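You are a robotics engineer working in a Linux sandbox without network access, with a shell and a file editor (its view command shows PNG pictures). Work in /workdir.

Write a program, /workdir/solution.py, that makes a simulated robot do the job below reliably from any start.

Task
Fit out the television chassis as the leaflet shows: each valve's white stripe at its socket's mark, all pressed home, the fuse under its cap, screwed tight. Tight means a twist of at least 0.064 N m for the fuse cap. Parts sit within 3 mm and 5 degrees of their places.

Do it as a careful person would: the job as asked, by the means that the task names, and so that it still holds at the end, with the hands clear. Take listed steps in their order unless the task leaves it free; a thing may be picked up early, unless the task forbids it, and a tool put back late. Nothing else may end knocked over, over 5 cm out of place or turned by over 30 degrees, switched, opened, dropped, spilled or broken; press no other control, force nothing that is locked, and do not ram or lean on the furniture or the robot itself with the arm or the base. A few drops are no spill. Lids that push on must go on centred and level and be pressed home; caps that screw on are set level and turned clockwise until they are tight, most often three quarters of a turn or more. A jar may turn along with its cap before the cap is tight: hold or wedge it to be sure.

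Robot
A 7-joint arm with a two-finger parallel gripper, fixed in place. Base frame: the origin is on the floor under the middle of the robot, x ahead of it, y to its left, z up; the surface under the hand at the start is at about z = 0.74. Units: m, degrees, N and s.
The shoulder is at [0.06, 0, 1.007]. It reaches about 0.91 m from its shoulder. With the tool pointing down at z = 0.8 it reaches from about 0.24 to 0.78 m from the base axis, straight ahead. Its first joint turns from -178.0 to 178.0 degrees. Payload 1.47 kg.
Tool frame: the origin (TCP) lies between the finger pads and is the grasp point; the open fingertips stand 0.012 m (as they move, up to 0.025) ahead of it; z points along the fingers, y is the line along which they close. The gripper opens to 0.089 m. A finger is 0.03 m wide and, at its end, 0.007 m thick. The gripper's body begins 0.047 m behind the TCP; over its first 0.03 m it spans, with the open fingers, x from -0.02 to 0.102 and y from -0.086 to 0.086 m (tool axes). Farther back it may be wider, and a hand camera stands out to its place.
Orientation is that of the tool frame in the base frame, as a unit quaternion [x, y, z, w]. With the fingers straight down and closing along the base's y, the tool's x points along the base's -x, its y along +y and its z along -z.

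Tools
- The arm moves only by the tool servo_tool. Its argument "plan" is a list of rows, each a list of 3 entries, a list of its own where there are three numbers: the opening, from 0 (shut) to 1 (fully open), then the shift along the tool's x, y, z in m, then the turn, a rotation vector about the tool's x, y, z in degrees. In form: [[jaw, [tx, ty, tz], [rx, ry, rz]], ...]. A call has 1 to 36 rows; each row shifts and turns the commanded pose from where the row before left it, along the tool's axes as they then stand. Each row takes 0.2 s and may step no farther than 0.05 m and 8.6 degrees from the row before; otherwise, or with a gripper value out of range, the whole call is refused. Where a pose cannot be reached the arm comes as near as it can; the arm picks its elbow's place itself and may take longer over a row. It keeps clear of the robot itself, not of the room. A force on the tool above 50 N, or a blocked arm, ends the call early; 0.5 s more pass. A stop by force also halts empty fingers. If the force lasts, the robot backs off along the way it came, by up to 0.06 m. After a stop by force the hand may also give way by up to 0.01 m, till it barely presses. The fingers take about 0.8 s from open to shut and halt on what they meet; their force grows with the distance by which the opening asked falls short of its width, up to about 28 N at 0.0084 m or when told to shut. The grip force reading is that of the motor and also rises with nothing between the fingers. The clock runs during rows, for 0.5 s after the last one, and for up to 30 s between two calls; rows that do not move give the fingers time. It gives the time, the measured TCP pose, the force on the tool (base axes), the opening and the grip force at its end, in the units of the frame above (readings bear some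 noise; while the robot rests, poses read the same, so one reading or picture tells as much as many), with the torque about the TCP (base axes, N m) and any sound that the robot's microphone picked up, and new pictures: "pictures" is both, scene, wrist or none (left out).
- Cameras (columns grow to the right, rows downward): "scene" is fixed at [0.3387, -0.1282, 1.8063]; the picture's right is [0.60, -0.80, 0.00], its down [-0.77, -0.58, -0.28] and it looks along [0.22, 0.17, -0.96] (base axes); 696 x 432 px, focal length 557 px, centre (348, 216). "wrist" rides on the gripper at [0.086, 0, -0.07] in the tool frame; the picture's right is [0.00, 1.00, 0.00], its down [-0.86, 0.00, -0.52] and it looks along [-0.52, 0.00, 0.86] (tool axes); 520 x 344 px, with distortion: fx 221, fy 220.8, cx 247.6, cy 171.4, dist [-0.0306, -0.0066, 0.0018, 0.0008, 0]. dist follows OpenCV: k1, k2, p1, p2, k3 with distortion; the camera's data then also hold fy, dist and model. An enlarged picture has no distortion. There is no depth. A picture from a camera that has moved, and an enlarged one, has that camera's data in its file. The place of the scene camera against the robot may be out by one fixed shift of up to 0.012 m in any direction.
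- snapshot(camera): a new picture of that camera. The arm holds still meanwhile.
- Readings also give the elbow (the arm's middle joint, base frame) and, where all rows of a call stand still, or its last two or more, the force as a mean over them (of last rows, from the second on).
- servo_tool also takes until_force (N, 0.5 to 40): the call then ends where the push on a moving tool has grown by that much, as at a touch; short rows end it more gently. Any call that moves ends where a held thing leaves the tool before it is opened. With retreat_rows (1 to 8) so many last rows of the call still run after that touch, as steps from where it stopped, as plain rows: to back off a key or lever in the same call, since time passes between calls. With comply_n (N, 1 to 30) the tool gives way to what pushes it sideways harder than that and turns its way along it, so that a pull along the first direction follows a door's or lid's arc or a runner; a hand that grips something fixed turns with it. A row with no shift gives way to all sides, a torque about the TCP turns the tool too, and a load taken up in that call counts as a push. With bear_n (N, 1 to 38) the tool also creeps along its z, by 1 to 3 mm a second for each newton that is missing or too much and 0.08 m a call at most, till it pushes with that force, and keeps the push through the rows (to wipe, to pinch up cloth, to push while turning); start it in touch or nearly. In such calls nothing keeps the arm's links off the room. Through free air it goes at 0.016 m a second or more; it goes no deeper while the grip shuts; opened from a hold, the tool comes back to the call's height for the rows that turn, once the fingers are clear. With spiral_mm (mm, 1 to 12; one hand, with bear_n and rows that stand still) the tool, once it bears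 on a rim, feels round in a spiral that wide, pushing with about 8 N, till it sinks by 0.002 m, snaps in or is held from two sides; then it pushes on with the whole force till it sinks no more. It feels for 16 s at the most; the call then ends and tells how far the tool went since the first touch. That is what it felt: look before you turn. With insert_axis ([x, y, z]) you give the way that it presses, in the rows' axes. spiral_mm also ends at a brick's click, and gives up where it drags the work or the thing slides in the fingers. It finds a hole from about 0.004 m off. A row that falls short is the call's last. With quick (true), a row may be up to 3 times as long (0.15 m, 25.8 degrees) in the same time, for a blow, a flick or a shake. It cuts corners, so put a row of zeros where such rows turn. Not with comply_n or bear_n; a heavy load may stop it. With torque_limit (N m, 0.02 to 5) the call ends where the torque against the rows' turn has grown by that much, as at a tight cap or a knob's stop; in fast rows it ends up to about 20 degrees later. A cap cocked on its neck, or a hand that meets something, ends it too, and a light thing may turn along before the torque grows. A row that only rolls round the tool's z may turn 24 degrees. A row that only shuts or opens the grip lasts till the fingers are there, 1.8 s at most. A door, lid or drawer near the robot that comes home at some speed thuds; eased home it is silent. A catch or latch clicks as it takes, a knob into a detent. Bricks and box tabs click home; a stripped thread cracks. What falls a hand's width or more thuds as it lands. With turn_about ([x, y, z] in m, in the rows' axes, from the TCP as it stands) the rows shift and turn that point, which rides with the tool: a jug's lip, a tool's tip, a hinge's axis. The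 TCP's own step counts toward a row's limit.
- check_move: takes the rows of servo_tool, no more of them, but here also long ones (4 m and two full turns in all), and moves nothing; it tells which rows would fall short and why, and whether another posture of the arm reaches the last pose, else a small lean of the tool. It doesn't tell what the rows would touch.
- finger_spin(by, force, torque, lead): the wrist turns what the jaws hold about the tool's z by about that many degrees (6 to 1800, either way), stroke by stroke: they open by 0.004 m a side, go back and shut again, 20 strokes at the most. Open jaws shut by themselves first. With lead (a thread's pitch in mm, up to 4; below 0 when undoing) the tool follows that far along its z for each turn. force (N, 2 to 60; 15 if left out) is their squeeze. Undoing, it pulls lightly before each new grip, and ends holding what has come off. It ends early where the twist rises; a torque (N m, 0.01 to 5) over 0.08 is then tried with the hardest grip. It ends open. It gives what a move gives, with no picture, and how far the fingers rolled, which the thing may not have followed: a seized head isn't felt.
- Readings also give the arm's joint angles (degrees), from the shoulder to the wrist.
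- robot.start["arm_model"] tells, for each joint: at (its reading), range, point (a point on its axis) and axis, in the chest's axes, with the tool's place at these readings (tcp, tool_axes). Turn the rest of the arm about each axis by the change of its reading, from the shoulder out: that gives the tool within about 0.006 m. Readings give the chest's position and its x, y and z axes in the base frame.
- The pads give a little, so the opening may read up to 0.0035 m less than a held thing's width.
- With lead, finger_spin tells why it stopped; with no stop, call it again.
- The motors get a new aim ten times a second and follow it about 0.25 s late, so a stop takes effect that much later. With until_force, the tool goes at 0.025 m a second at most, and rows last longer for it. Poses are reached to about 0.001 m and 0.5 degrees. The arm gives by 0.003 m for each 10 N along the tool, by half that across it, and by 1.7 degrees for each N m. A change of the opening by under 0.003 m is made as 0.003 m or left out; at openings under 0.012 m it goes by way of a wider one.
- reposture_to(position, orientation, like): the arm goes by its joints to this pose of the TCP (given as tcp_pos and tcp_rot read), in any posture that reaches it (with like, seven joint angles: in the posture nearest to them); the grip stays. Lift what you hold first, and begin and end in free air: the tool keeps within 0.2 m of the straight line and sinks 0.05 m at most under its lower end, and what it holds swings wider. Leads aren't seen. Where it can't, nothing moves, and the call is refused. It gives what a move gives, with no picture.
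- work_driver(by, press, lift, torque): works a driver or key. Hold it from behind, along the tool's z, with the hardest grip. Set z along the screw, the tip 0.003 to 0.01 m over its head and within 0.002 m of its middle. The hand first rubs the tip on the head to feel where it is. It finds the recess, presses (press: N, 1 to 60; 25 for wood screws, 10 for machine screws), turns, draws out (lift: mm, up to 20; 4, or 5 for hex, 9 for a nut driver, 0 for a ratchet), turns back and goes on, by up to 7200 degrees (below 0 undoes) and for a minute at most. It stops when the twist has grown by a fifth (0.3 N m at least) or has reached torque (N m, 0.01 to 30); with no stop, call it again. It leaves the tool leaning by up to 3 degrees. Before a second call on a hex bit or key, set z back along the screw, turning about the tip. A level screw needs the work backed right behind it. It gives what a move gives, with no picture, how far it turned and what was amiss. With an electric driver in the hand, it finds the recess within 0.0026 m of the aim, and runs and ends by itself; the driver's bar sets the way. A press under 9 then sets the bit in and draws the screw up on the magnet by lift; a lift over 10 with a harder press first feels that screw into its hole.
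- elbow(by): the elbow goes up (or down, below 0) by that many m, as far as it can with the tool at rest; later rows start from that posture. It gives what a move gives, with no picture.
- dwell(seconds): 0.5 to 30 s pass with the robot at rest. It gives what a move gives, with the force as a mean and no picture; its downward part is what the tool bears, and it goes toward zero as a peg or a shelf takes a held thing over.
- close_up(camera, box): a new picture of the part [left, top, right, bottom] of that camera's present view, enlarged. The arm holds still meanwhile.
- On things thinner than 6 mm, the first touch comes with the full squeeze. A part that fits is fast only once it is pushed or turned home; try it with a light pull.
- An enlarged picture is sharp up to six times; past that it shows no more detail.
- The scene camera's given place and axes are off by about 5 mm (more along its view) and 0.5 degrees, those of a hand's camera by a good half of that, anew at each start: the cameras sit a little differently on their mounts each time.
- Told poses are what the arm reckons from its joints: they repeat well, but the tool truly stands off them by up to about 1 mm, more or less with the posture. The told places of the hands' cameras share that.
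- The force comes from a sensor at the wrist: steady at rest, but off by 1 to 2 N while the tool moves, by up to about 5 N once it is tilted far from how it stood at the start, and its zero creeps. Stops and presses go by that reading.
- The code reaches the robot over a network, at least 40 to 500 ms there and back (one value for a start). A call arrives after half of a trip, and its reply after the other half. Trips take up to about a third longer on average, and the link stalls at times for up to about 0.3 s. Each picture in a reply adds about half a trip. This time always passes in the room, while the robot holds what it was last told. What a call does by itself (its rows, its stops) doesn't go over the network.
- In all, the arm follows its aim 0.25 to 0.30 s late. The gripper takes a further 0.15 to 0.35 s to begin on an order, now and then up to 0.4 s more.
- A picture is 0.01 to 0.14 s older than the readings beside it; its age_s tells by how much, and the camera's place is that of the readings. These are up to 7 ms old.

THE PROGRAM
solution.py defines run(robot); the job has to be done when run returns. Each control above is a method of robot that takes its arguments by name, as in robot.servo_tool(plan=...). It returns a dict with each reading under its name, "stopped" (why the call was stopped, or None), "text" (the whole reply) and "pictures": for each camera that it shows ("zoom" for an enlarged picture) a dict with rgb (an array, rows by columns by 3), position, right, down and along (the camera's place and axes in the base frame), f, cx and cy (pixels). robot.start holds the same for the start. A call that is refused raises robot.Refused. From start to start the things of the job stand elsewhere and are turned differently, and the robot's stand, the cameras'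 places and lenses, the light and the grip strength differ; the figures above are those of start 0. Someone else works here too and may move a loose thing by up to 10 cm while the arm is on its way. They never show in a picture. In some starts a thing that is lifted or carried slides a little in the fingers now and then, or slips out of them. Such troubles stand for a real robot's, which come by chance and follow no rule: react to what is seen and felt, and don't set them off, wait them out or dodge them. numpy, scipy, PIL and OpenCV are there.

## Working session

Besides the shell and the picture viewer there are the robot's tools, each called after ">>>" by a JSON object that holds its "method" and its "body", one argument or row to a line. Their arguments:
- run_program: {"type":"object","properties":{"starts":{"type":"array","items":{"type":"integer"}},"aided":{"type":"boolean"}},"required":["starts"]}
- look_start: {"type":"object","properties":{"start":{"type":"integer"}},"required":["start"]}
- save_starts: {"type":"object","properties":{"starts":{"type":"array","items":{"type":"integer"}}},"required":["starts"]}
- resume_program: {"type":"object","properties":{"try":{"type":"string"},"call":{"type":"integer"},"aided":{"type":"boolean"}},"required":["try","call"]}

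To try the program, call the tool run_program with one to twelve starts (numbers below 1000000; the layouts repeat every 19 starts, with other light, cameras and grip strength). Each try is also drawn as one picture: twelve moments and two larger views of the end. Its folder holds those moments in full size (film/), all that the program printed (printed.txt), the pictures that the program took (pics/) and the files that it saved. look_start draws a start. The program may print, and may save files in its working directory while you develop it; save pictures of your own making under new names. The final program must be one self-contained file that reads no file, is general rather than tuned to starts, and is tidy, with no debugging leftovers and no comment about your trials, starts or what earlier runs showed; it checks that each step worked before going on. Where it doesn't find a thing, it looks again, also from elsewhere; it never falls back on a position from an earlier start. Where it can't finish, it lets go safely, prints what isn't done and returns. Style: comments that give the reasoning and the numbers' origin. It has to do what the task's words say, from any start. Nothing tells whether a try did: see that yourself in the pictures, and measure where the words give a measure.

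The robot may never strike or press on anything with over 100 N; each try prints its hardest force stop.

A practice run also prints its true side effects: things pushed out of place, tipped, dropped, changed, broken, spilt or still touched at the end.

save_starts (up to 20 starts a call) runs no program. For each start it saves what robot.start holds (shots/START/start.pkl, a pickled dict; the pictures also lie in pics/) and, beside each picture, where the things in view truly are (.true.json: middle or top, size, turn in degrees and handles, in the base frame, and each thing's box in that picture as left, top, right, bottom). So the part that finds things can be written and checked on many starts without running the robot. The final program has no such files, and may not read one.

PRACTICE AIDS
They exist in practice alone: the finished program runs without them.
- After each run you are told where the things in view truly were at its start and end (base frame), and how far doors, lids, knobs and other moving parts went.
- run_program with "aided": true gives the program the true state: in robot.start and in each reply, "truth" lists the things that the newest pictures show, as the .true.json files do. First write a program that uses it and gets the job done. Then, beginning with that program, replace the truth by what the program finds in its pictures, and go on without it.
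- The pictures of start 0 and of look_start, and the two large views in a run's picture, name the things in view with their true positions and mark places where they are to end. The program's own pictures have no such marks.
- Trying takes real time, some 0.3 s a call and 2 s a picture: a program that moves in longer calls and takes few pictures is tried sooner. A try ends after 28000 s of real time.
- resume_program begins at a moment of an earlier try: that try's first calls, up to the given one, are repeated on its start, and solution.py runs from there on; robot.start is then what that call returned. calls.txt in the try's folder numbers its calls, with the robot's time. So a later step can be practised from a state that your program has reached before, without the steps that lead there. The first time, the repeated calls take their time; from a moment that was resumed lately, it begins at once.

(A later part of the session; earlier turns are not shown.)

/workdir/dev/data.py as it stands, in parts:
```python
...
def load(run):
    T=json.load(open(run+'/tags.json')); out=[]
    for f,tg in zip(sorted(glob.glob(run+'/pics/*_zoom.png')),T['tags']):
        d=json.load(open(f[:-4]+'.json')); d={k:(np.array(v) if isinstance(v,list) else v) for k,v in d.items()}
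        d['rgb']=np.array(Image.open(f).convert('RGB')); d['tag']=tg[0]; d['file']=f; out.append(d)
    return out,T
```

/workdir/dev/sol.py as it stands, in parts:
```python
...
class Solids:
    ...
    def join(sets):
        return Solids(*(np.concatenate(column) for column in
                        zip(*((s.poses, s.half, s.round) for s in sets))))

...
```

```bash
cd /workdir; cat src/40_bench.py
```

```text
# ---------------------------------------------------------------------------------------------
# The model of the bench, and how its things are found in pictures
# ---------------------------------------------------------------------------------------------

COARSE = (4, 3, 3, 2, 2, 1.5, 1, 1, 0.7, 0.5)  # search widths (mm) from a guess some 5 mm off
FINE = (1.5, 1, 1, 0.7, 0.5, 0.4, 0.3, 0.3)
FLAT = np.eye(6)[[0, 1, 5]]  # motions of a thing that stays on its level
LEVEL = np.eye(6)[[0, 1, 2, 5]]


def rest_turns(kind):
    """Orientations that a loose part may have: on either end, lying, or propped up."""
    turns = [np.eye(3), turn(Y, 180)]
    for tilt, step in ((90, 15), (28, 45), (62, 45)):
        turns += [turn(Z, a) @ turn(Y, tilt) for a in range(0, 360, step)]
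    if kind is SELECTOR:  # the only part that is not round
        turns += [turn(Z, a) for a in range(20, 180, 20)]
        turns += [turn(Z, a) @ turn(Y, 180) for a in range(20, 180, 20)]
        turns += [turn(Z, a) @ turn(X, 90) for a in range(0, 360, 20)]
    return np.array(turns)


def lowest(kind, R):
    """How far the part reaches below its middle in the orientations R."""
    solids = kind.shape.solids
    up = R[..., 2, None, :]
    lean = np.hypot(up[..., 0], up[..., 1])
    across = np.where(solids.round, solids.half[:, 0] * lean,
                      dot(np.abs(up[..., :2]), solids.half[:, :2]))
    along = dot(up, kind.middle - solids.poses[:, :3, 3]) + np.abs(up[..., 2]) * solids.half[:, 2]
    return (across + along).max(-1)


def overlap(a, b):
    """Whether two parts claim the same room: the core of one lies inside the other."""
    def inside(one, other):
        core = np.linspace(one.kind.bottom + 4 * MM, one.kind.top - 4 * MM, 9)[:, None] * Z
        return other.solids.distances(apply(one.T, core)).min() < -1.5 * MM
    return norm(a.middle - b.middle) < a.kind.size + b.kind.size and (inside(a, b) or inside(b, a))


class Guesses:
    """Poses that a part of one kind might have, scored by colour alone."""

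    def __init__(self, kind, poses, views):
        scores = colour_match(kind.shape, poses, views)
        self.kind, self.poses, self.scores = kind, poses[scores > 0.3], scores[scores > 0.3]
        self.middles = apply(self.poses, kind.middle)[:, 0]

    def promise(self):
        return max(self.scores.max(initial=0) - 0.3, 0) * self.kind.size

    def score_near(self, place, views):
        near = (norm(self.middles - place) < 0.1) & (self.scores > 0)
        self.scores[near] = colour_match(self.kind.shape, self.poses[near], views)

    def take(self, place, count):
        """The best few guesses near a place that are unlike each other; they are struck off."""
        for _ in range(count):
            scores = self.scores * (norm(self.middles - place) < 0.025)
            if scores.max(initial=0) <= 0.3:
                return
            best = self.poses[scores.argmax()]
            alike = norm(self.middles - self.middles[scores.argmax()]) < 0.3 * self.kind.size + 2 * MM
            self.scores[alike & (np.abs(self.poses[:, :3, 2] @ best[:3, 2]) > 0.85)] = 0
            yield part_at(self.kind, best)


class Bench:
    """Where everything is believed to be."""

    def __init__(self):
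        self.optics = Optics()
        self.chassis = self.table = self.mat = self.rack = self.block = self.leaflet = None
        self.parts = []
        self.debug = []

    @property
    def fixtures(self):
        things = self.table, self.mat, self.rack, self.block, self.chassis, self.leaflet
        return [thing for thing in things if thing]

    def solids(self, *without):
        return solids_of(body for body in self.fixtures + self.parts if body not in without)

    def clutter(self, *without):
        """Outlines of the things whose colours could be taken for a part's."""
        return [*self.chassis.solids.outlines()[1:], apply(self.leaflet.T, LEAFLET_CORNERS),
                *solids_of(part for part in self.parts if part not in without).outlines()]

    def seat_pose(self, kind, number):
        return self.chassis.T @ shift(np.array(SEATS[kind][number]) * MM)

    def move_chassis(self, T):
        """Give the chassis a new pose; what is seated on it goes along."""
        for part in self.parts:
            if part.seat is not None:
                part.T = T @ inverse(self.chassis.T) @ part.T
        self.chassis.T = T

    def spot_chassis(self, view, heights):
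        """The chassis's pose from one picture, or None. Every red spot is tried as the red
        socket at every turn; colours count against the grey between the sockets."""
        hues = view.hues()
        paint = CHASSIS.paint[CHASSIS.paint[:, 5] > 0.9]
        colours = paint[:, 7].astype(int)
        plain = colours == COLOUR_NAMES.index("chassis")
        rows = [[row[0] for row in COLOURS].index(COLOUR_NAMES[number]) for number in colours]
        mean, spread = self.optics.colours[rows].transpose(1, 0, 2)
        red = cv2.blur(hues[..., 0] + hues[..., 1], (3, 3))
        rows, columns = np.nonzero(red > max(np.median(red) + 0.4, red.max() - 0.6))
        pixels = 2 * np.c_[columns, rows][::len(rows) // 150 + 1] + 0.5
        socket = np.array(SEATS[FAT][0]) * MM
        turns = turn(Z, np.arange(0, 360, 2.0))[:, None]
        best, best_score = None, 0.45
        for height in heights if len(pixels) else ():
            poses = (pose(turns, view.on_plane(pixels, height + socket[2])) @ shift(-socket))
            poses = poses.reshape(-1, 4, 4)
            seen = hues[view.cells(apply(poses, paint[:, :3]))]
            off = (seen - seen[:, plain].mean(1, keepdims=True) - mean) / spread
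            scores = (1 / (1 + dot(off, off) / 12)) @ (paint[:, 6] / paint[:, 6].sum())
            if scores.max() > best_score:
                best, best_score = poses[scores.argmax()], scores.max()
        return best

    def calibrate(self, views):
        """Fit the chassis and the camera's mount together, then take the grey's hue.
        Returns the mean support of the chassis's edges."""
        nothing = solids_of([])
        fit(self.chassis, views, nothing, (8, 6, 6), LEVEL)
        fit(self.chassis, views, nothing, (6, 5) + COARSE + 2 * FINE, LEVEL, with_mount=True)
        plain = CHASSIS.paint[CHASSIS.paint[:, 7] == COLOUR_NAMES.index("chassis"), :3]
        self.optics.grey += median_hue(views, apply(self.chassis.T, plain))
        self.optics.grounds["chassis"] = [self.chassis]
        top = self.chassis.T[2, 3] - CHASSIS_HEIGHT - MAT_HEIGHT
        self.table = Body(TABLE, shift([0.6, 0, top]))
        return edge_support(self.chassis, views, nothing).mean()

    def area(self, step, centre=None, radius=None):
        """A grid of table points: round a place, or all that lie near enough to the chassis."""
        if centre is None:
            centre, half = self.chassis.middle, np.array([0.36, 0.62])
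        else:
            half = np.array([radius, radius])
        xy = centre[:2] + grid(*(np.arange(-h, h, step) for h in half))
        return np.c_[xy, np.full(len(xy), self.table.T[2, 3])]

    def find_outline(self, image, points, half):
        """The pose of the rectangle with the highest values of a map just inside its outline
        and the lowest just outside; x points away from the robot. None if there is none."""
        image = image.reshape(len(np.unique(points[:, 0])), -1).astype(np.float32)
        step = norm(points[1] - points[0])
        reach = int(norm(half) / step) + 4
        offsets = grid(*[np.arange(-reach, reach + 1) * step] * 2)
        best, best_score = None, 0.25
        for yaw in azimuth(self.chassis.T[:3, 0]) + np.arange(-45, 45, 1.5):
            outside = (np.abs(offsets @ turn(Z, yaw)[:2, :2]) - half).max(1)
            kernel = -np.sign(outside) * (np.abs(outside) < 0.01)
            kernel = (kernel / (kernel > 0).sum()).reshape(2 * reach + 1, -1)
            scores = cv2.filter2D(image, -1, kernel, borderType=cv2.BORDER_REPLICATE)
            if scores.max() > best_score:
                best, best_score = pose(turn(Z, yaw), points[scores.argmax()]), scores.max()
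        return best

    def find_fixture(self, shape, views):
        """The mat, rack, block or leaflet, or None."""
        half, slope = shape.solids.half[0, :2], np.eye(4)
        if shape is LEAFLET:  # sought by its lowest strip: what hides the table behind the mat
            points = self.area(4 * MM) + 4 * MM * Z
            image = 1 - mosaic(views, points, ["table"], unseen=1)
            image[apply(inverse(self.mat.T), points)[:, 0] < MAT.solids.half[0, 0] + 0.01] = 0
            half, slope = np.array([0.02, half[1]]), pose(turn(Y, -LEAFLET_SLOPE), -0.02 * X)
        elif shape is MAT:
            points = self.area(4 * MM) + MAT_HEIGHT * Z
            image = mosaic(views, points, ["mat", "wood"])
        else:
            points = self.area(4 * MM) + (MAT_HEIGHT + WOOD_HEIGHT) * Z
            image = mosaic(views, points, ["wood"])
            if shape is BLOCK:
                image[self.rack.solids.distances(points)[0] < 0.02] = 0
        T = self.find_outline(image, points, half)
        if T is None:
            return None
        # Things that lie against its ends can mislead the map, so its edges decide lengthwise.
        slides = np.arange(-0.12, 0.121, 0.006) if shape is LEAFLET else [0]
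        body = max((Body(shape, T @ slope @ shift(slide * Y)) for slide in slides),
                   key=lambda body: (edge_support(body, views, self.solids(), 4) - 0.3).sum())
        fit(body, views, self.solids(), (8, 6) + COARSE, FLAT)
        return body if edge_support(body, views, self.solids(), 1.5).mean() > 0.35 else None

    def find_fixtures(self, views):
        """Fill in the fixtures that are still missing; True if all are then known."""
        if not self.mat:  # most of the area is bare table, so the median hue is the table's
            self.optics.colours[0, 0, :2] = median_hue(views, self.area(0.02))
        self.mat = self.mat or self.find_fixture(MAT, views)
        self.rack = self.rack or self.find_fixture(RACK, views)
        self.block = self.block or self.rack and self.find_fixture(BLOCK, views)
        self.leaflet = self.leaflet or self.mat and self.find_fixture(LEAFLET, views)
        if len(self.fixtures) < 6:
            return False
        self.optics.grounds.update(mat=[self.mat], wood=[self.rack, self.block])
        for view in views:
            view.shares = None
        return True

    def guesses(self, kind, views, centre, radius):
        """Poses in which a part could rest, at all places that show one of its colours."""
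        places = self.area(np.clip(kind.width / 6, 2 * MM, 5 * MM), centre, radius)
        ground = self.mat.solids.top(places, places[:, 2])
        raised = solids_of([self.rack, self.block, self.chassis]).only([0, 1, 2]).top(places, ground)
        places = np.r_[np.c_[places[:, :2], ground], np.c_[places[:, :2], raised][raised > ground]]
        turns = rest_turns(kind)
        drops = np.round(lowest(kind, turns) / (4 * MM)) * 4 * MM
        colours = {COLOUR_NAMES[int(number)] for number in kind.shape.paint[:, 7]}
        poses = [shift(apply(self.block.T, FUSE_HOLES * MM))[:2 * (kind is FUSE)]]
        for drop in np.unique(drops):
            middles = places + drop * Z
            middles = middles[mosaic(views, middles, colours) > 0.5]
            if len(middles):
                middles = middles[self.solids().distances(middles).min(0) > 2.5 * MM]
                some = turns[drops == drop, None]
                middles = middles + (lowest(kind, some) - drop)[..., None] * Z
                poses.append((pose(some, middles) @ shift(-kind.middle)).reshape(-1, 4, 4))
        poses = np.concatenate(poses)
        if kind in VALVES:  # upright in the rack, a valve has its spigot down a hole
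            poses = poses[(poses[:, 2, 2] < 0.99) | (poses[:, 2, 3] < self.rack.T[2, 3] + 5 * MM)]
        return poses

    def rate(self, part, views, others):
        """How well a part explains the pictures, from 0 to 1: edges and colours both count.
        Pictures in which it has no edge to show say nothing."""
        edges = edge_support(part, views, others)
        return np.sqrt(edges.sum() / (len(edges) + 10)
                       * colour_match(part.shape, part.T[None], views)[0])

    def settle_ends(self, part, views, others, spreads, free=None):
        """Fit a part both ways round; return the better fit and by how much it is better."""
        both = [fit(one, views, others, spreads, free) for one in (part.flipped(), part)]
        if part.kind in VALVES or part.kind is SELECTOR:  # their ends differ in colour
            votes = [100 * self.rate(one, views, others) for one in both]
        else:  # only the rings of bores and holes tell
            votes = [(edge_support(one, views, others) - 0.5).sum() for one in both]
        return both[int(votes[1] >= votes[0])], abs(votes[1] - votes[0])

    def refine(self, part, views):
        """Fit a guess to the sharpest pictures of it. Returns its rating and the fitted part."""
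        near = sorted((view for view in views if view.shows(part.middle, 15)),
                      key=lambda view: norm(view.eye - part.middle) / view.f)[:6]
        others = self.solids().near(part.middle[None], 0.25)
        if len(near) < 2:
            return 0, part
        free = FLAT if abs(part.axis[2]) > 0.9999 else None  # what stands, stands on its level
        fit(part, near, others, (4, 3, 2, 1.5) if part.kind.size > 0.02 else (2, 2, 1.5, 1), free)
        if self.rate(part, near, others) > 0.3:
            part, _ = self.settle_ends(part, near, others, COARSE[4:], free)
        return self.rate(part, near, others) * self.rests(part), part

    def rests(self, part):
        """Whether a pose is possible: touching something, and neither in the table nor in
        another part. The limits allow for a rough fit."""
        gap = part.middle[2] - lowest(part.kind, part.T[:3, :3]) - self.table.T[2, 3]
        raised = solids_of([self.mat, self.rack, self.block, self.chassis])
        floor = raised.top(part.middle + grid(*[(-0.01, 0.01)] * 2, [0]), self.table.T[2, 3])
        return (-4 * MM < gap < floor.max() - self.table.T[2, 3] + 0.012
                and not any(overlap(part, other) for other in self.parts))

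    def missing(self, kind):
        return kind.count - sum(part.kind is kind for part in self.parts)

    def find_parts(self, views, centre=None, radius=None):
        """Search the views for missing parts; True if none is missing afterward.

        Large kinds come first and what is found no longer counts, so that a piece of a large
        part is not taken for a small one. At each place, kinds of like size compete.
        """
        for kinds in ((FAT, TALL, SHORT, CAN), (SELECTOR, KNOB, FUSE_CAP), (TOP_CAP,), (FUSE,)):
            for view in views:
                view.ignore(self.clutter())
            pools = {kind: Guesses(kind, self.guesses(kind, views, centre, radius), views)
                     for kind in kinds if self.missing(kind)}
            patience = 12
            while pools and patience:
                lead = max(pools.values(), key=Guesses.promise)
                if not lead.promise():
                    break
                place = lead.middles[lead.scores.argmax()]
                tried = [self.refine(part, views) for pool in pools.values()
                         for part in pool.take(place, 3)]
                rating, part = max(tried, key=lambda entry: (entry[0] - 0.35) * entry[1].kind.size ** 0.5)
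                self.debug.append((rating, part))
                if rating < (0.55 if part.kind is FUSE else 0.45):
                    patience -= 1
                    continue
                part.rating = rating
                self.parts.append(part)
                for view in views:
                    view.ignore(self.clutter())
                pools = {kind: pool for kind, pool in pools.items() if self.missing(kind)}
                for pool in pools.values():
                    pool.score_near(part.middle, views)
        return not any(self.missing(kind) for kind in KINDS)
```

```bash
cd /workdir; cat dev/base.py; cat dev/e9.py; cat dev/tv.py; cat dev/t8.py; cat dev/gt.py; cat dev/par.sh
```

```text
import numpy as np, pickle, time
from scipy.spatial.transform import Rotation as Rot
from PIL import Image
DOWN = np.diag([-1.,1.,-1.])
def rz(a): return Rot.from_euler('z',a,degrees=True).as_matrix()
def ry(a): return Rot.from_euler('y',a,degrees=True).as_matrix()
def rx(a): return Rot.from_euler('x',a,degrees=True).as_matrix()
class Arm:
    def __init__(s, robot):
        s.r=robot; s.take(robot.start); s.jaw=1.0; s.n=0
    def take(s,r):
        if 'tcp_pos' in r:
            s.last=r; s.p=np.array(r['tcp_pos']); s.R=Rot.from_quat(r['tcp_rot']).as_matrix()
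        return r
    def rows(s,p,R,jaw,step=0.045,turn=8.):
        p=np.array(p,float)
        rv=Rot.from_matrix(s.R.T@R).as_rotvec(degrees=True)
        n=max(1,int(np.ceil(max(np.linalg.norm(p-s.p)/step,np.linalg.norm(rv)/turn))))
        out=[];Rc=s.R
        for i in range(n):
            out.append([jaw,(Rc.T@(p-s.p)/n).tolist(),(rv/n).tolist()])
            Rc=Rc@Rot.from_rotvec(rv/n,degrees=True).as_matrix()
        return out
    def go(s,p,R=None,jaw=None,step=0.045,turn=8.,v=True,**kw):
        if R is None: R=s.R
        if jaw is not None: s.jaw=jaw
        rows=s.rows(p,R,s.jaw,step,turn)
        for i in range(0,len(rows),36):
            r=s.take(s.r.servo_tool(plan=rows[i:i+36],**kw))
        if v: print('go',np.round(p,4),'err mm',np.round((s.p-p)*1e3,2),'deg',np.round(Rot.from_matrix(s.R@R.T).as_rotvec(degrees=True),2),'F',r['wrist_force'],'w',r['grip_width'],r['stopped'],r['clock'])
        return r
    def grip(s,w):
        s.jaw=float(np.clip(w/0.0889,0,1))
        r=s.take(s.r.servo_tool(plan=[[s.jaw,[0,0,0],[0,0,0]]]))
        print('grip',w,r['grip_width'],r['finger_force'],r['wrist_force'],r['clock'])
        return r
    def save(s,name,pic,r=None):
        d=dict(pic); d['tcp']=s.p; d['R']=s.R
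        if r is not None: d['truth']=r.get('truth')
        pickle.dump(d,open(name+'.pkl','wb')); Image.fromarray(pic['rgb']).save(name+'.png')
    def snap(s,name,cam='wrist'):
        r=s.r.snapshot(camera=cam); pic=r['pictures'][cam]; s.save(name,pic,r); return pic
    def zoom(s,name,box,cam='wrist'):
        W,H=(520,344) if cam=='wrist' else (696,432); box=np.clip(box,0,[W-12,H-12,W,H]); box[2:]=np.maximum(box[2:],box[:2]+12)
        r=s.r.close_up(camera=cam,box=[int(b) for b in box]); pic=r['pictures']['zoom']; s.save(name,pic,r); return pic
    def zoom_at(s,name,P,half,cam='wrist'):
        if cam=='wrist':
            q=s.R.T@(np.array(P)-s.p)-[0.086,0,-0.07]
            c=np.array([[0,1,0],[-.856,0,-.517],[-.517,0,.856]])@q
            u,v,h=247.6+221*c[0]/c[2],171.4+221*c[1]/c[2],221*half/c[2]
        else:
            k=s.r.start['pictures']['scene'] if not hasattr(s,'sc') else s.sc
            c=np.array([k['right'],k['down'],k['along']])@(np.array(P)-k['position'])
            u,v,h=k['cx']+k['f']*c[0]/c[2],k['cy']+k['f']*c[1]/c[2],k['f']*half/c[2]
        return s.zoom(name,[u-h*1.5,v-h,u+h*1.5,v+h],cam)
def look(P,az,el,d):
    """tool pose with the camera d from P, looking along azimuth az, el degrees down"""
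    R=rz(az)@ry(-(90-el-31.1))@DOWN
    along=R@[-.517,0,.856]
    return np.array(P)-along*d-R@[0.086,0,-0.07],R
R0=np.diag([1.,-1.,-1.])
class Kin:
    def __init__(s,start):
        m=start['arm_model']; C=np.array(start['chest axes']).T; c=np.array(start['chest position'])
        s.q0=np.radians(m['at']); s.lim=np.radians(m['range'])
        s.pt=np.array(m['point'])@C.T+c; s.ax=np.array(m['axis'])@C.T; s.ax/=np.linalg.norm(s.ax,axis=1)[:,None]
        s.tcp=np.array(start['tcp_pos']); s.R=Rot.from_quat(start['tcp_rot']).as_matrix()
    def fk(s,q):
        n=len(q); R=np.tile(np.eye(3),(n,1,1)); t=np.zeros((n,3)); P=[];A=[]
        for j in range(7):
            a=R@s.ax[j]; p=R@s.pt[j]+t; P.append(p);A.append(a)
            Q=Rot.from_rotvec(a*(q[:,j]-s.q0[j])[:,None]).as_matrix()
            R=Q@R; t=np.einsum('nij,nj->ni',Q,t-p)+p
        return R@s.tcp+t,R@s.R,np.stack(P,1),np.stack(A,1)
    def ik(s,p,R,q=None,it=25):
        p=np.atleast_2d(p); R=R.reshape(-1,3,3)
        if q is None:
            q=np.zeros((len(p),7)); q[:,0]=np.arctan2(p[:,1],p[:,0]); q[:,1]=.3;q[:,3]=1.6;q[:,5]=1.3
            x=R[:,:,0]; z=R[:,:,2]
            un=Rot.from_rotvec(np.cross(z,[0,0,-1.])*(np.arccos(np.clip(-z[:,2],-1,1))/np.maximum(1e-6,np.hypot(z[:,0],z[:,1])))[:,None]).apply(x)
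            q[:,6]=(q[:,0]-np.arctan2(un[:,1],un[:,0])+np.pi)%(2*np.pi)-np.pi
        for i in range(it):
            pp,RR,P,A=s.fk(q)
            e=np.c_[p-pp,.3*Rot.from_matrix(R@RR.transpose(0,2,1)).as_rotvec()]
            J=np.concatenate([np.cross(A,pp[:,None]-P),.3*A],2).transpose(0,2,1).copy()
            J[:,:,2]=0
            d=(J.transpose(0,2,1)@np.linalg.solve(J@J.transpose(0,2,1)+1e-4*np.eye(6),e[...,None]))[...,0]
            q=q+d*np.minimum(1,.4/np.abs(d).max(1,keepdims=True).clip(1e-9))
        return q,np.linalg.norm(e,axis=1)
class Arm2(Arm):
    def __init__(s,robot):
        Arm.__init__(s,robot); s.k=Kin(robot.start); s.cp,s.cR=s.p.copy(),s.R.copy()
    def jump(s,p,R):
        q,e=s.k.ik(np.array(p,float),R)
        r=s.take(s.r.reposture_to(position=list(map(float,p)),orientation=Rot.from_matrix(R).as_quat().tolist(),like=np.degrees(q[0]).tolist()))
        s.cp,s.cR=np.array(p,float),R
        print('jump',np.round(np.degrees(q[0])),e,r['joint angles'],np.round((s.p-p)*1e3,2),r['clock'])
    def rows(s,p,R,jaw,step=0.045,turn=8.):
        p=np.array(p,float)
        rv=Rot.from_matrix(s.cR.T@R).as_rotvec(degrees=True)
        n=max(1,int(np.ceil(max(np.linalg.norm(p-s.cp)/step,np.linalg.norm(rv)/turn))))
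        out=[];Rc=s.cR
        for i in range(n):
            out.append([jaw,(Rc.T@(p-s.cp)/n).tolist(),(rv/n).tolist()])
            Rc=Rc@Rot.from_rotvec(rv/n,degrees=True).as_matrix()
        s.cp,s.cR=p,R
        return out
    def hold(s,n=2):
        r=s.take(s.r.servo_tool(plan=[[s.jaw,[0,0,0],[0,0,0]]]*n))
        print('  hold err',np.round((s.p-s.cp)*1e3,2),np.round(Rot.from_matrix(s.R@s.cR.T).as_rotvec(degrees=True),2),r['wrist_force'],r['joint angles'],r['clock'])
        return r
def run(robot):
    a=Arm2(robot); t=time.time()
    Z=lambda n:[[a.jaw,[0,0,0],[0,0,0]]]*n
    def show(tag,r):
        print(tag,'p %.1f %.1f %.1f'%tuple(a.p*1e3),np.round(Rot.from_matrix(a.R@a.RR.T).as_rotvec(degrees=True),1),r['wrist_force'],r['ft_torque'],r['grip_width'],r.get('heard') or '')
    def jump(p,R):
        q,e=a.k.ik(np.array(p,float),R); a.RR=R
        try:
            a.take(robot.reposture_to(position=list(map(float,p)),orientation=Rot.from_matrix(R).as_quat().tolist(),like=np.degrees(q[0]).tolist())); a.cp,a.cR=np.array(p,float),R
        except robot.Refused: print('refused',p,e,np.degrees(q).round(),a.last['joint angles']); a.go(p,R,v=False)
    def grip(w):
        a.jaw=float(np.clip(w/.0889,0,1)); return a.take(robot.servo_tool(plan=Z(1)))
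    def step(p,R):
        return a.take(robot.servo_tool(plan=a.rows(p,R,a.jaw)+Z(2)))
    def press(fmax,df=3.):
        F0=np.array(a.last['mean force']); R=a.RR; Q=rz(np.degrees(np.arctan2(a.p[1],a.p[0]-.06)))
        C=Q@np.array([[.6,0,.32],[0,.8,0],[.32,0,.65]])@Q.T*1e-3; F=np.zeros(3)
        for i in range(30):
            if F[2]<1: d=np.array([0,0,-.0012])+C@(F*[1,1,0])*.7
            else: d=-C@np.array([-F[0]*.8,-F[1]*.8,df])
            r=step(a.cp+d,Rot.from_rotvec(.7*Rot.from_matrix(R@a.R.T).as_rotvec()).as_matrix()@a.cR); F=np.array(r['mean force'])-F0; show('  s',r)
            if F[2]>fmax: break
        for i in range(2):
            r=step(a.cp+C@(F*.8),R); F=np.array(r['mean force'])-F0
        show(' off',r)
    def move(name,src,dst,zg,zt,dia,R=R0,R2=R0,bear=25,off=(0,0),h=.93):
        print('==',name)
        src=np.array(src,float); dst=np.array(dst,float)+off
        grip(dia+.016)
        jump([*src,.89],R); a.go([*src,zg],v=False); a.take(robot.servo_tool(plan=Z(1))); show('grip',grip(0))
        a.go([*src,.89],v=False); a.go([*(src*.9),.95],v=False); jump([*dst,.95],R2); a.go([*dst,zt],v=False); show('over',a.take(robot.servo_tool(plan=Z(2))))
        press(bear)
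        show('open',grip(dia+.014)); a.go([*dst,.96],R2,v=False)
        R=ry(-50)@R0; P=np.array([*dst,.82]); jump(P-(R@[-.284,0,.959])*.3-R@[.086,0,-.07],R); a.zoom_at(name,P,.07)
        jump([.5,0,1.0],R0)
    tr=robot.start['truth']
    if any(x['name']=='fat valve' and x['tilt']==0 for x in tr):
        move('fat',(.688,.33),(.632,.035),.762+.050,.7975+.050+.014,.038,R=rz(25)@R0,R2=rz(25)@R0,bear=28)
        move('top',(.708,-.243),(.632,.035),.748+.027,.7975+.086+.027+.002,.018,bear=20)
    else:
        move('v0',(.496,.31),(.564,-.067),.762+.036,.7975+.036+.014,.027,bear=28)
        move('v4',(.496,.38),(.564,-.001),.762+.036,.7975+.036+.014,.027,R2=rz(6)@R0,bear=28)
        move('v8',(.56,.38),(.564,.067),.762+.036,.7975+.036+.014,.027,R2=rz(20)@R0,bear=22)
    print(time.time()-t)
import sys,time,glob,pickle; sys.path.insert(0,'dev')
from sol import *
from data import load
from PIL import Image
np.set_printoptions(suppress=True,linewidth=170,precision=2)
NAME={'tall valve':TALL,'short valve':SHORT,'fat valve':FAT,'screening can':CAN,'valve top cap':TOP_CAP,'fuse cap':FUSE_CAP,'round knob':KNOB,'cartridge fuse':FUSE,'voltage selector':SELECTOR}
def draw(view,bodies,world,scale=1):
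    im=cv2.resize((255*(view.rgb/255.)**.75).astype(np.uint8),None,fx=scale,fy=scale,interpolation=cv2.INTER_CUBIC)
    for b in bodies:
        ch=visible_edges(b,view,solids_of([x for x in world if x is not b]))
        if not len(ch): continue
        P,N,o,w=match_edges(b,view,ch,.5*MM)
        for uv,ww in zip(view.project(P),w):
            cv2.circle(im,tuple(np.round(((uv+.5)*scale-.5)*16).astype(int).tolist()),12,(int(255*(1-ww)),int(255*ww),60),-1,cv2.LINE_AA,4)
    return im
def sheet(ims,cols,out='dev/m.png'):
    h=max(i.shape[0] for i in ims);w=max(i.shape[1] for i in ims)
    W=np.zeros((h*((len(ims)+cols-1)//cols),w*cols,3),np.uint8)
    for k,i in enumerate(ims): W[k//cols*h:k//cols*h+i.shape[0],k%cols*w:k%cols*w+i.shape[1]]=i
    Image.fromarray(W).save(out)
def setup(run,v=True):
    P,T=load(run); b=Bench(); t=time.time()
    V=lambda tag:[View(p,b.optics,solids_of([])) for p in P if p['tag']==tag]
    Tc=b.spot_chassis(V('high')[0],(.766,.786,.806))
    b.chassis=Body(CHASSIS,Tc); t1=time.time()-t; cal=V('cal'); cal=cal+[v for v in V('survey') if v.shows(apply(Tc,grid((-.06,.06),(-.12,0,.06),[0]))).sum()>=2]; s=b.calibrate(cal)
    e,o=pickle.load(open(run+'/cal.pkl','rb'))
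    if v: print(run[5:],'spot',Tc[:3,3]*1e3-[566,78,786]-T['o']@np.eye(3)*1e3,'%.1f'%azimuth(Tc[:3,0]),'fit',b.chassis.T[:3,3]*1e3-[566,78,786]-o*1e3,'%.2f'%azimuth(b.chassis.T[:3,0]),'sup %.2f'%s,'mount',(b.optics.mount[:3]-e[:3])*1e3,np.degrees(b.optics.mount[3:]-e[3:]),b.optics.grey,'%.1f %.1f'%(t1,time.time()-t))
    return b,V,T,cal
RUNS=sorted(glob.glob('runs/00[78]*'))
if __name__=='__main__':
    for run in RUNS: b,V,T,cal=setup(run)
    sheet([draw(v,[b.chassis],b.solids(),1.5) for v in cal[:4]],2)
from tv import *
def compare(b,T,v=True):
    bad=0; left=list(b.parts); out=[]
    for x in T['things']:
        k=NAME.get(x['name'])
        if k is None: continue
        c=[p for p in left if p.kind is k and norm(p.middle-x['centre'])<.02]
        if not c: out.append('MISS %s %s t%d'%(x['name'],x['centre'],x['tilt'])); bad+=1; continue
        p=min(c,key=lambda p:norm(p.middle-x['centre'])); left.remove(p); p.truth=x
        e=(p.middle-x['centre'])*1e3; dt=angle(p.axis,Z)-x['tilt']
        if norm(e)>3 or abs(dt)>6: out.append('off %s %s dt %.0f t%d r%.2f'%(x['name'],e,dt,x['tilt'],p.rating))
    for p in left: out.append('FALSE %s %s r%.2f t%.0f'%(p.kind.name,p.middle*1e3,p.rating,angle(p.axis,Z)))
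    if v: print('\n'.join('    '+o for o in out))
    return out
if __name__=='__main__':
  for run in ([r for r in RUNS if r.split('start')[1] in sys.argv[1:]] or RUNS):
    b,V,T,cal=setup(run,False); S=V('survey'); b.find_fixtures(S); t=time.time()
    ok=b.find_parts(S); print(run,ok,'%.1f'%(time.time()-t),'min rating %.2f'%min(p.rating for p in b.parts)); compare(b,T)
    pickle.dump([(p.kind.name,p.T,getattr(p,'truth',None)) for p in b.parts],open(run+'/found.pkl','wb'))
from tv import *
def load_gt(run,b):
    out=[]
    for name,T,k,x in pickle.load(open(run+'/gt.pkl','rb')):
        p=part_at(NAME[name],T); p.k=k; p.truth=x; out.append(p)
    return out
if __name__=='__main__':
  for run in ([r for r in RUNS if r.split('start')[1] in sys.argv[1:]] or RUNS):
    b,V,T,cal=setup(run,False); S=V('survey'); b.find_fixtures(S); out=[]; ims=[]; parts=[]
    for k,x in enumerate(T['things']):
        kind=NAME[x['name']]; c=np.array(x['centre']); vs=V('part%d'%k); others=solids_of(b.fixtures[:5])
        best=None
        yaws=np.arange(0,360,8.) if (2<x['tilt']<178 or kind is SELECTOR) else [0]
        rolls=(0,90) if kind is SELECTOR else (0,)
        C=[]
        for a in yaws:
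            for r in rolls:
                p=part_at(kind,pose(turn(Z,a)@turn(Y,x['tilt'])@turn(Z,r),c)@shift(-kind.middle))
                C.append((edge_support(p,vs,others,1).mean()+colour_match(kind.shape,p.T[None],vs)[0]*.5,p))
        C.sort(key=lambda e:-e[0]); R=[]
        for s,p in C[:5]:
            fit(p,vs,others,(2,)+FINE); R.append((edge_support(p,vs,others).mean()+colour_match(kind.shape,p.T[None],vs)[0]*.5-max(0,norm(p.middle-c)-(.007 if kind is SELECTOR else .002))*100,p))
        p=max(R,key=lambda e:e[0])[1]
        if kind is SELECTOR: p=max((fit(q,vs,others,FINE) for q in (p.flipped(),p)),key=lambda q:edge_support(q,vs,others).mean()); print(apply(inverse(p.T),c)*1e3)
        p.vs=vs; parts.append(p)
    for k,(x,p) in enumerate(zip(T['things'],parts)):
        others=solids_of(b.fixtures[:5]+[q for q in parts if q is not p]); fit(p,p.vs,others,FINE)
        out.append((x['name'],p.T,k,x)); e=(p.middle-x['centre'])*1e3; dt=angle(p.axis,Z)-x['tilt']
        if norm(e)>1.6 or abs(dt)>3: print('  ',k,x['name'],e,'dt %.1f t %d sup %.2f'%(dt,x['tilt'],edge_support(p,p.vs,others).mean()))
        im=draw(p.vs[1],[p],b.fixtures[:5]+parts); w=im.shape[1]; ims.append(cv2.resize(im[:,w//6:w*5//6],(260,260),interpolation=cv2.INTER_AREA))
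    pickle.dump(out,open(run+'/gt.pkl','wb')); sheet(ims,6,run+'/gt.png'); print(run)
#!/bin/sh
# run a dev script on all datasets, two at a time
export OMP_NUM_THREADS=1 OPENBLAS_NUM_THREADS=1
python $1 0 3 12 14 > /tmp/a.txt 2>&1 &
python $1 2 7 8 9 > /tmp/b.txt 2>&1; wait; cat /tmp/a.txt /tmp/b.txt
```

```bash
cd /workdir; cat dev/e3.py; cat dev/data.py; ls runs; du -sh runs; df -h /workdir | tail -1
```

```text
import json
def cam_pose(C,az,tilt):
    R=rz(az)@ry(-tilt)@R0
    return np.array(C)-R@[0.086,0,-0.07],R
def run(robot):
    a=Arm2(robot); t=time.time(); tags=[]
    tr=robot.start['truth']
    seen={}
    def go(p,R):
        q,e=a.k.ik(np.array(p,float),R); t0=a.last['clock']
        try:
            r=a.take(robot.reposture_to(position=list(map(float,p)),orientation=Rot.from_matrix(R).as_quat().tolist(),like=np.degrees(q[0]).tolist()))
            a.cp,a.cR=np.array(p,float),R
            d=np.abs(np.array(r['joint angles'])-np.degrees(q[0])).max()
            if d>12 or np.linalg.norm(a.p-p)>0.002: log.append(('dev',np.round(np.degrees(q[0])).tolist(),r['joint angles'],np.round((a.p-p)*1e3,1).tolist()))
        except robot.Refused as x: log.append(('refused',str(x),e))
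    log=[]
    def shot(tag,box):
        box=np.clip(box,0,[508,332,520,344]); box[2:]=np.maximum(box[2:],box[:2]+12)
        r=robot.close_up(camera='wrist',box=[int(b) for b in box]); tags.append([tag,a.last['tcp_pos'],a.last['tcp_rot'],r.get('truth')])
    def at(tag,P,half):
        q=a.R.T@(np.array(P)-a.p)-[0.086,0,-0.07]
        c=np.array([[0,1,0],[-.856,0,-.517],[-.517,0,.856]])@q
        u,v,h=247.6+221*c[0]/c[2],171.4+221*c[1]/c[2],221*half/c[2]
        shot(tag,np.array([u-h*1.5,v-h,u+h*1.5,v+h]))
    s=[x for x in tr if x['name']=='short valve' and x['tilt']==0]
    o=np.array(max(s,key=lambda x:x['centre'][0])['centre'])-[0.624,0.31,0.783]
    p,R=cam_pose([0.55,0.0,1.22],0,22); a.jump(p,R); shot('high',np.array([0,0,520,344])); shot('high',np.array([93,0,403,205]))
    C0=np.array([0.585,0.06,0.795])+o
    for az,tilt,d in [(0,0,(0,0)),(0,40,(0,0)),(90,25,(0,0)),(150,10,(0,0)),(0,-15,(0,0)),(-90,25,(0,0)),(-150,10,(0,0))]:
        R=rz(az)@ry(-tilt)@R0; ray=R@[-.284,0,.959]; C=C0-ray*0.25
        if 0: go(a.cp,rz(az*.6)@R0)
        go(C-R@[0.086,0,-0.07],R); at('cal',C0,0.085)
        if 0: go(a.cp,rz(az*.3)@R0)
    for i,dx in enumerate((-0.18,0,0.16)):
        for dy in np.linspace(-0.48,0.48,7)[::1-2*(i%2)]:
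            C=C0+[dx,dy,0]; C[2]=1.10; r=np.hypot(C[0]-.06,C[1]); az=np.degrees(np.arctan2(C[1],C[0]-.06)); tilt=16.5
            if r>0.78: tilt+=np.degrees(np.arctan2(r-.78,.36)); C[:2]=[.06,0]+(C[:2]-[.06,0])*.78/r
            go(*cam_pose(C,az*.5,tilt)); shot('survey',np.array([93,0,403,205]))
    things={}
    for tg in tags:
        for x in tg[3] or []: things[(x['name'],tuple(np.round(x['centre'],2)))]=x
    things=sorted(things.values(),key=lambda x:-x['centre'][1])
    for k,x in enumerate(things):
        P=np.array(x['centre']); az0=np.degrees(np.arctan2(P[1],P[0]-.06)); r=np.hypot(P[0]-.06,P[1])
        for lean,da in ((0,0),(32,130),(32,-130)):
            v=rz(az0+da)@[np.sin(np.radians(lean)),0,np.cos(np.radians(lean))]
            C=P+v*0.24; 
            if np.hypot(C[0]-.06,C[1])>0.8: C[:2]=[.06,0]+(C[:2]-[.06,0])*.8/np.hypot(C[0]-.06,C[1])
            C[2]=max(C[2],0.99)
            ray=(P-C)/np.linalg.norm(P-C); Rb=rz(az0)@ry(-16.5)@R0
            w=np.cross([0,0,-1],ray); R=Rot.from_rotvec(w/max(1e-9,np.linalg.norm(w))*np.arcsin(np.linalg.norm(w))*.8).as_matrix()@Rb
            go(C-R@[0.086,0,-0.07],R); at(f'part{k}',P,max(x['size'])*.5+0.022)
    json.dump({'tags':[g[:3] for g in tags],'things':things,'o':o.tolist()},open('tags.json','w'))
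    json.dump([str(l) for l in log],open('log.json','w'),indent=0); print(len(things),len(log),time.time()-t)
import json,glob,numpy as np
from PIL import Image
def load(run):
    T=json.load(open(run+'/tags.json')); out=[]
    for f,tg in zip(sorted(glob.glob(run+'/pics/*_zoom.png')),T['tags']):
        d=json.load(open(f[:-4]+'.json')); d={k:(np.array(v) if isinstance(v,list) else v) for k,v in d.items()}
        d['rgb']=np.array(Image.open(f).convert('RGB')); d['tag']=tg[0]; d['file']=f; out.append(d)
    return out,T
002_start1
003_start1
004_start1
005_start1
006_start1
007_start0
007_start3
008_start12
008_start14
008_start2
008_start7
008_start8
008_start9
009_start1
010_start1
011_start1
012_start0
012_start17
013_start1
014_start1
014_start16
357M	runs
/dev/vda        252G  1.8G   80G   3% /
```

```bash
cd /workdir; ls shots/0 shots/0/pics; python - <<'E'
import json,glob
for s in range(19):
    f=sorted(glob.glob(f'shots/{s}/pics/*scene*.true.json'))[0]
    d=json.load(open(f))
    th=d if isinstance(d,list) else d.get('things',d)
    if s==0: print(th[0])
    ab={'tall valve':'T','short valve':'S','fat valve':'F','screening can':'C','valve top cap':'tc','fuse cap':'fc','round knob':'K','cartridge fuse':'fu','voltage selector':'sel'}
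    print(s,' '.join('%s(%d,%d,%d|%d)'%(ab[x['name']],*[round(c*1000) for c in x['centre']],x['tilt']) for x in sorted(th,key=lambda x:x['name']) if x['name'] in ab))
E
```

```text
shots/0:
pics
start.pkl

shots/0/pics:
000_scene.json
000_scene.png
000_scene.true.json
000_wrist.json
000_wrist.png
000_wrist.true.json
{'name': 'short valve', 'centre': [0.496, 0.31, 0.783], 'size': [0.029, 0.029, 0.067], 'yaw': -90.0, 'tilt': 0, 'foot_top_z': [0.75, 0.817], 'box': [212, 152, 232, 175]}
0 F(668,470,761|93) fc(481,-246,759|0) K(594,-153,757|0) K(538,-286,757|0) C(535,-203,767|90) C(639,-215,767|90) C(707,-56,767|90) C(706,113,767|90) S(496,310,783|0) S(574,433,762|94) S(624,310,783|0) S(393,407,754|92) T(575,258,789|25) T(624,380,794|0) tc(742,-185,749|86) sel(725,-304,751|90)
1 F(665,462,759|90) fc(470,-321,751|89) K(634,-308,749|0) K(514,-135,757|0) C(512,-320,763|96) C(597,-195,767|90) C(632,-137,784|0) C(697,-137,784|0) S(496,310,783|0) S(560,380,783|0) S(624,310,783|0) S(496,380,783|0) T(560,310,794|0) T(594,436,792|0) tc(705,-181,756|0) sel(451,-121,753|99)
2 fu(687,-360,764|0) F(757,229,758|90) K(683,-405,753|17) K(462,-350,757|0) C(482,-231,767|90) C(604,-316,767|90) C(632,-237,784|0) C(705,-170,767|90) S(496,210,783|0) S(574,332,762|92) S(624,210,783|0) S(473,407,754|92) T(560,210,794|0) T(626,328,792|0) tc(709,-307,756|0) sel(566,-382,755|90)
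3 fu(687,-260,764|0) F(748,405,758|90) K(614,-214,757|0) K(666,-304,749|0) C(545,-203,767|90) C(579,-306,764|98) C(707,22,767|90) C(676,-134,767|90) S(496,310,783|0) S(528,435,762|92) S(624,310,783|0) S(475,464,758|81) T(560,310,794|0) T(626,459,759|82) tc(763,-194,748|180) sel(726,-278,755|90)
4 F(650,460,761|93) fc(494,-281,759|0) K(738,-211,754|21) K(478,-161,757|0) C(555,-284,767|90) C(631,-203,767|90) C(715,-51,767|90) C(705,105,767|90) S(496,310,783|0) S(529,459,758|102) S(624,310,783|0) S(496,380,783|0) T(560,310,794|0) T(624,380,794|0) tc(692,-197,756|0) sel(696,-304,751|90)
5 fu(687,-260,764|0) F(688,527,758|90) K(449,-182,755|26) K(537,-208,757|0) C(562,-137,784|0) C(570,-284,767|90) C(712,-81,767|90) C(702,57,767|90) S(496,310,783|0) S(544,430,762|92) S(624,310,783|0) S(422,543,754|92) T(564,375,794|0) T(634,495,754|90) tc(670,-227,756|0) sel(738,-271,749|97)
6 F(654,473,759|90) fc(492,-258,759|0) K(513,-142,757|0) K(571,-297,755|26) C(715,-308,759|90) C(482,-206,767|90) C(606,-138,767|90) C(705,-9,767|90) S(496,310,783|0) S(520,428,762|92) S(624,310,783|0) S(399,427,754|92) T(560,310,794|0) T(624,380,794|0) tc(664,-185,756|0) sel(489,-298,749|98)
7 F(678,434,766|90) fc(489,-310,751|89) K(492,-137,757|0) K(479,-232,757|0) C(696,-183,767|90) C(545,-166,767|90) C(701,42,767|90) C(706,-94,767|90) S(383,303,754|92) S(596,500,754|92) S(624,310,783|0) S(471,431,762|93) T(560,310,794|0) T(624,380,794|0) tc(746,-232,749|87) sel(581,-257,755|90)
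8 F(718,371,758|90) fc(476,-356,759|0) K(492,-237,757|0) K(594,-400,754|21) C(562,-237,784|0) C(629,-309,767|90) C(632,-237,784|0) C(697,-237,784|0) S(412,151,754|92) S(549,364,754|93) S(624,210,783|0) S(502,359,758|80) T(560,210,794|0) T(650,349,760|100) tc(692,-297,756|0) sel(687,-410,747|90)
9 F(767,483,766|90) fc(546,-253,751|0) K(542,-87,757|0) K(526,-140,757|0) C(612,-87,784|0) C(658,-154,767|90) C(682,-87,784|0) C(762,-2,767|90) S(471,370,754|92) S(610,430,783|0) S(674,360,783|0) S(391,474,754|92) T(610,360,794|0) T(680,482,763|90) tc(761,-135,756|0) sel(631,-212,755|90)
10 F(743,334,761|94) fc(492,-358,759|0) K(656,-286,757|0) K(547,-288,757|0) C(562,-237,784|0) C(554,-387,767|90) C(705,-95,767|90) C(697,-237,784|0) S(466,167,762|95) S(564,382,754|92) S(624,210,783|0) S(491,438,754|92) T(560,210,794|0) T(648,329,763|90) tc(718,-326,756|0) sel(588,-290,755|90)
11 F(710,466,762|79) fc(467,-218,759|0) K(733,-216,756|30) K(669,-309,749|0) C(494,-165,767|90) C(562,-267,767|90) C(712,-81,767|90) C(709,49,767|90) S(496,310,783|0) S(560,380,783|0) S(624,310,783|0) S(503,434,762|92) T(560,310,794|0) T(660,524,755|90) tc(679,-160,756|0) sel(663,-199,755|90)
12 F(658,524,759|90) fc(492,-258,759|0) K(619,-205,757|0) K(529,-212,757|0) C(561,-273,767|90) C(846,-295,760|90) C(632,-137,784|0) C(697,-137,784|0) S(496,310,783|0) S(584,480,754|92) S(624,310,783|0) S(491,479,754|92) T(560,310,794|0) T(624,380,794|0) tc(723,-211,756|0) sel(461,-149,755|90)
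13 F(688,464,760|94) fc(492,-277,759|0) K(540,-274,757|0) K(617,-189,757|0) C(562,-137,784|0) C(335,-117,760|90) C(703,-77,767|90) C(697,-137,784|0) S(402,324,754|92) S(515,469,754|92) S(624,310,783|0) S(470,424,762|94) T(560,310,794|0) T(612,529,755|90) tc(692,-197,756|0) sel(690,-310,749|63)
14 fu(737,-310,764|0) F(852,378,759|90) K(542,-187,757|0) K(717,-359,749|0) C(612,-187,784|0) C(588,-315,767|90) C(682,-187,784|0) C(751,-112,767|90) S(546,260,783|0) S(598,410,754|92) S(674,260,783|0) S(560,382,762|92) T(610,260,794|0) T(674,330,794|0) tc(744,-223,756|0) sel(621,-247,755|90)
15 fu(687,-360,764|0) F(688,280,799|0) K(451,-226,755|31) K(636,-306,757|0) C(562,-237,784|0) C(614,-419,759|90) C(712,-171,767|90) C(668,-236,767|90) S(496,210,783|0) S(605,397,754|92) S(624,210,783|0) S(431,247,754|93) T(560,210,794|0) T(624,280,794|0) tc(722,-325,756|0) sel(543,-358,755|90)
16 fu(687,-310,764|0) F(688,330,799|0) K(450,-197,755|26) K(620,-261,757|0) C(519,-182,767|90) C(448,-332,765|79) C(632,-187,784|0) C(700,-55,767|90) S(358,247,754|92) S(560,330,783|0) S(624,260,783|0) S(541,387,762|92) T(560,260,794|0) T(628,408,760|99) tc(708,-243,756|0) sel(590,-327,755|90)
17 F(688,380,799|0) fc(430,-286,751|89) K(484,-148,757|0) K(509,-226,757|0) C(567,-292,767|104) C(608,-195,767|90) C(632,-137,784|0) C(697,-137,784|0) S(496,310,783|0) S(560,380,783|0) S(624,310,783|0) S(554,556,754|92) T(560,310,794|0) T(624,380,794|0) tc(662,-192,756|0) sel(628,-304,751|88)
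18 fu(737,-260,764|0) F(710,434,767|90) K(536,-305,749|0) K(554,-145,757|0) C(612,-137,784|0) C(614,-279,767|90) C(682,-137,784|0) C(757,-11,767|90) S(546,310,783|0) S(610,380,783|0) S(674,310,783|0) S(565,520,754|92) T(610,310,794|0) T(624,494,755|90) tc(740,-219,756|0) sel(611,-222,755|90)
```

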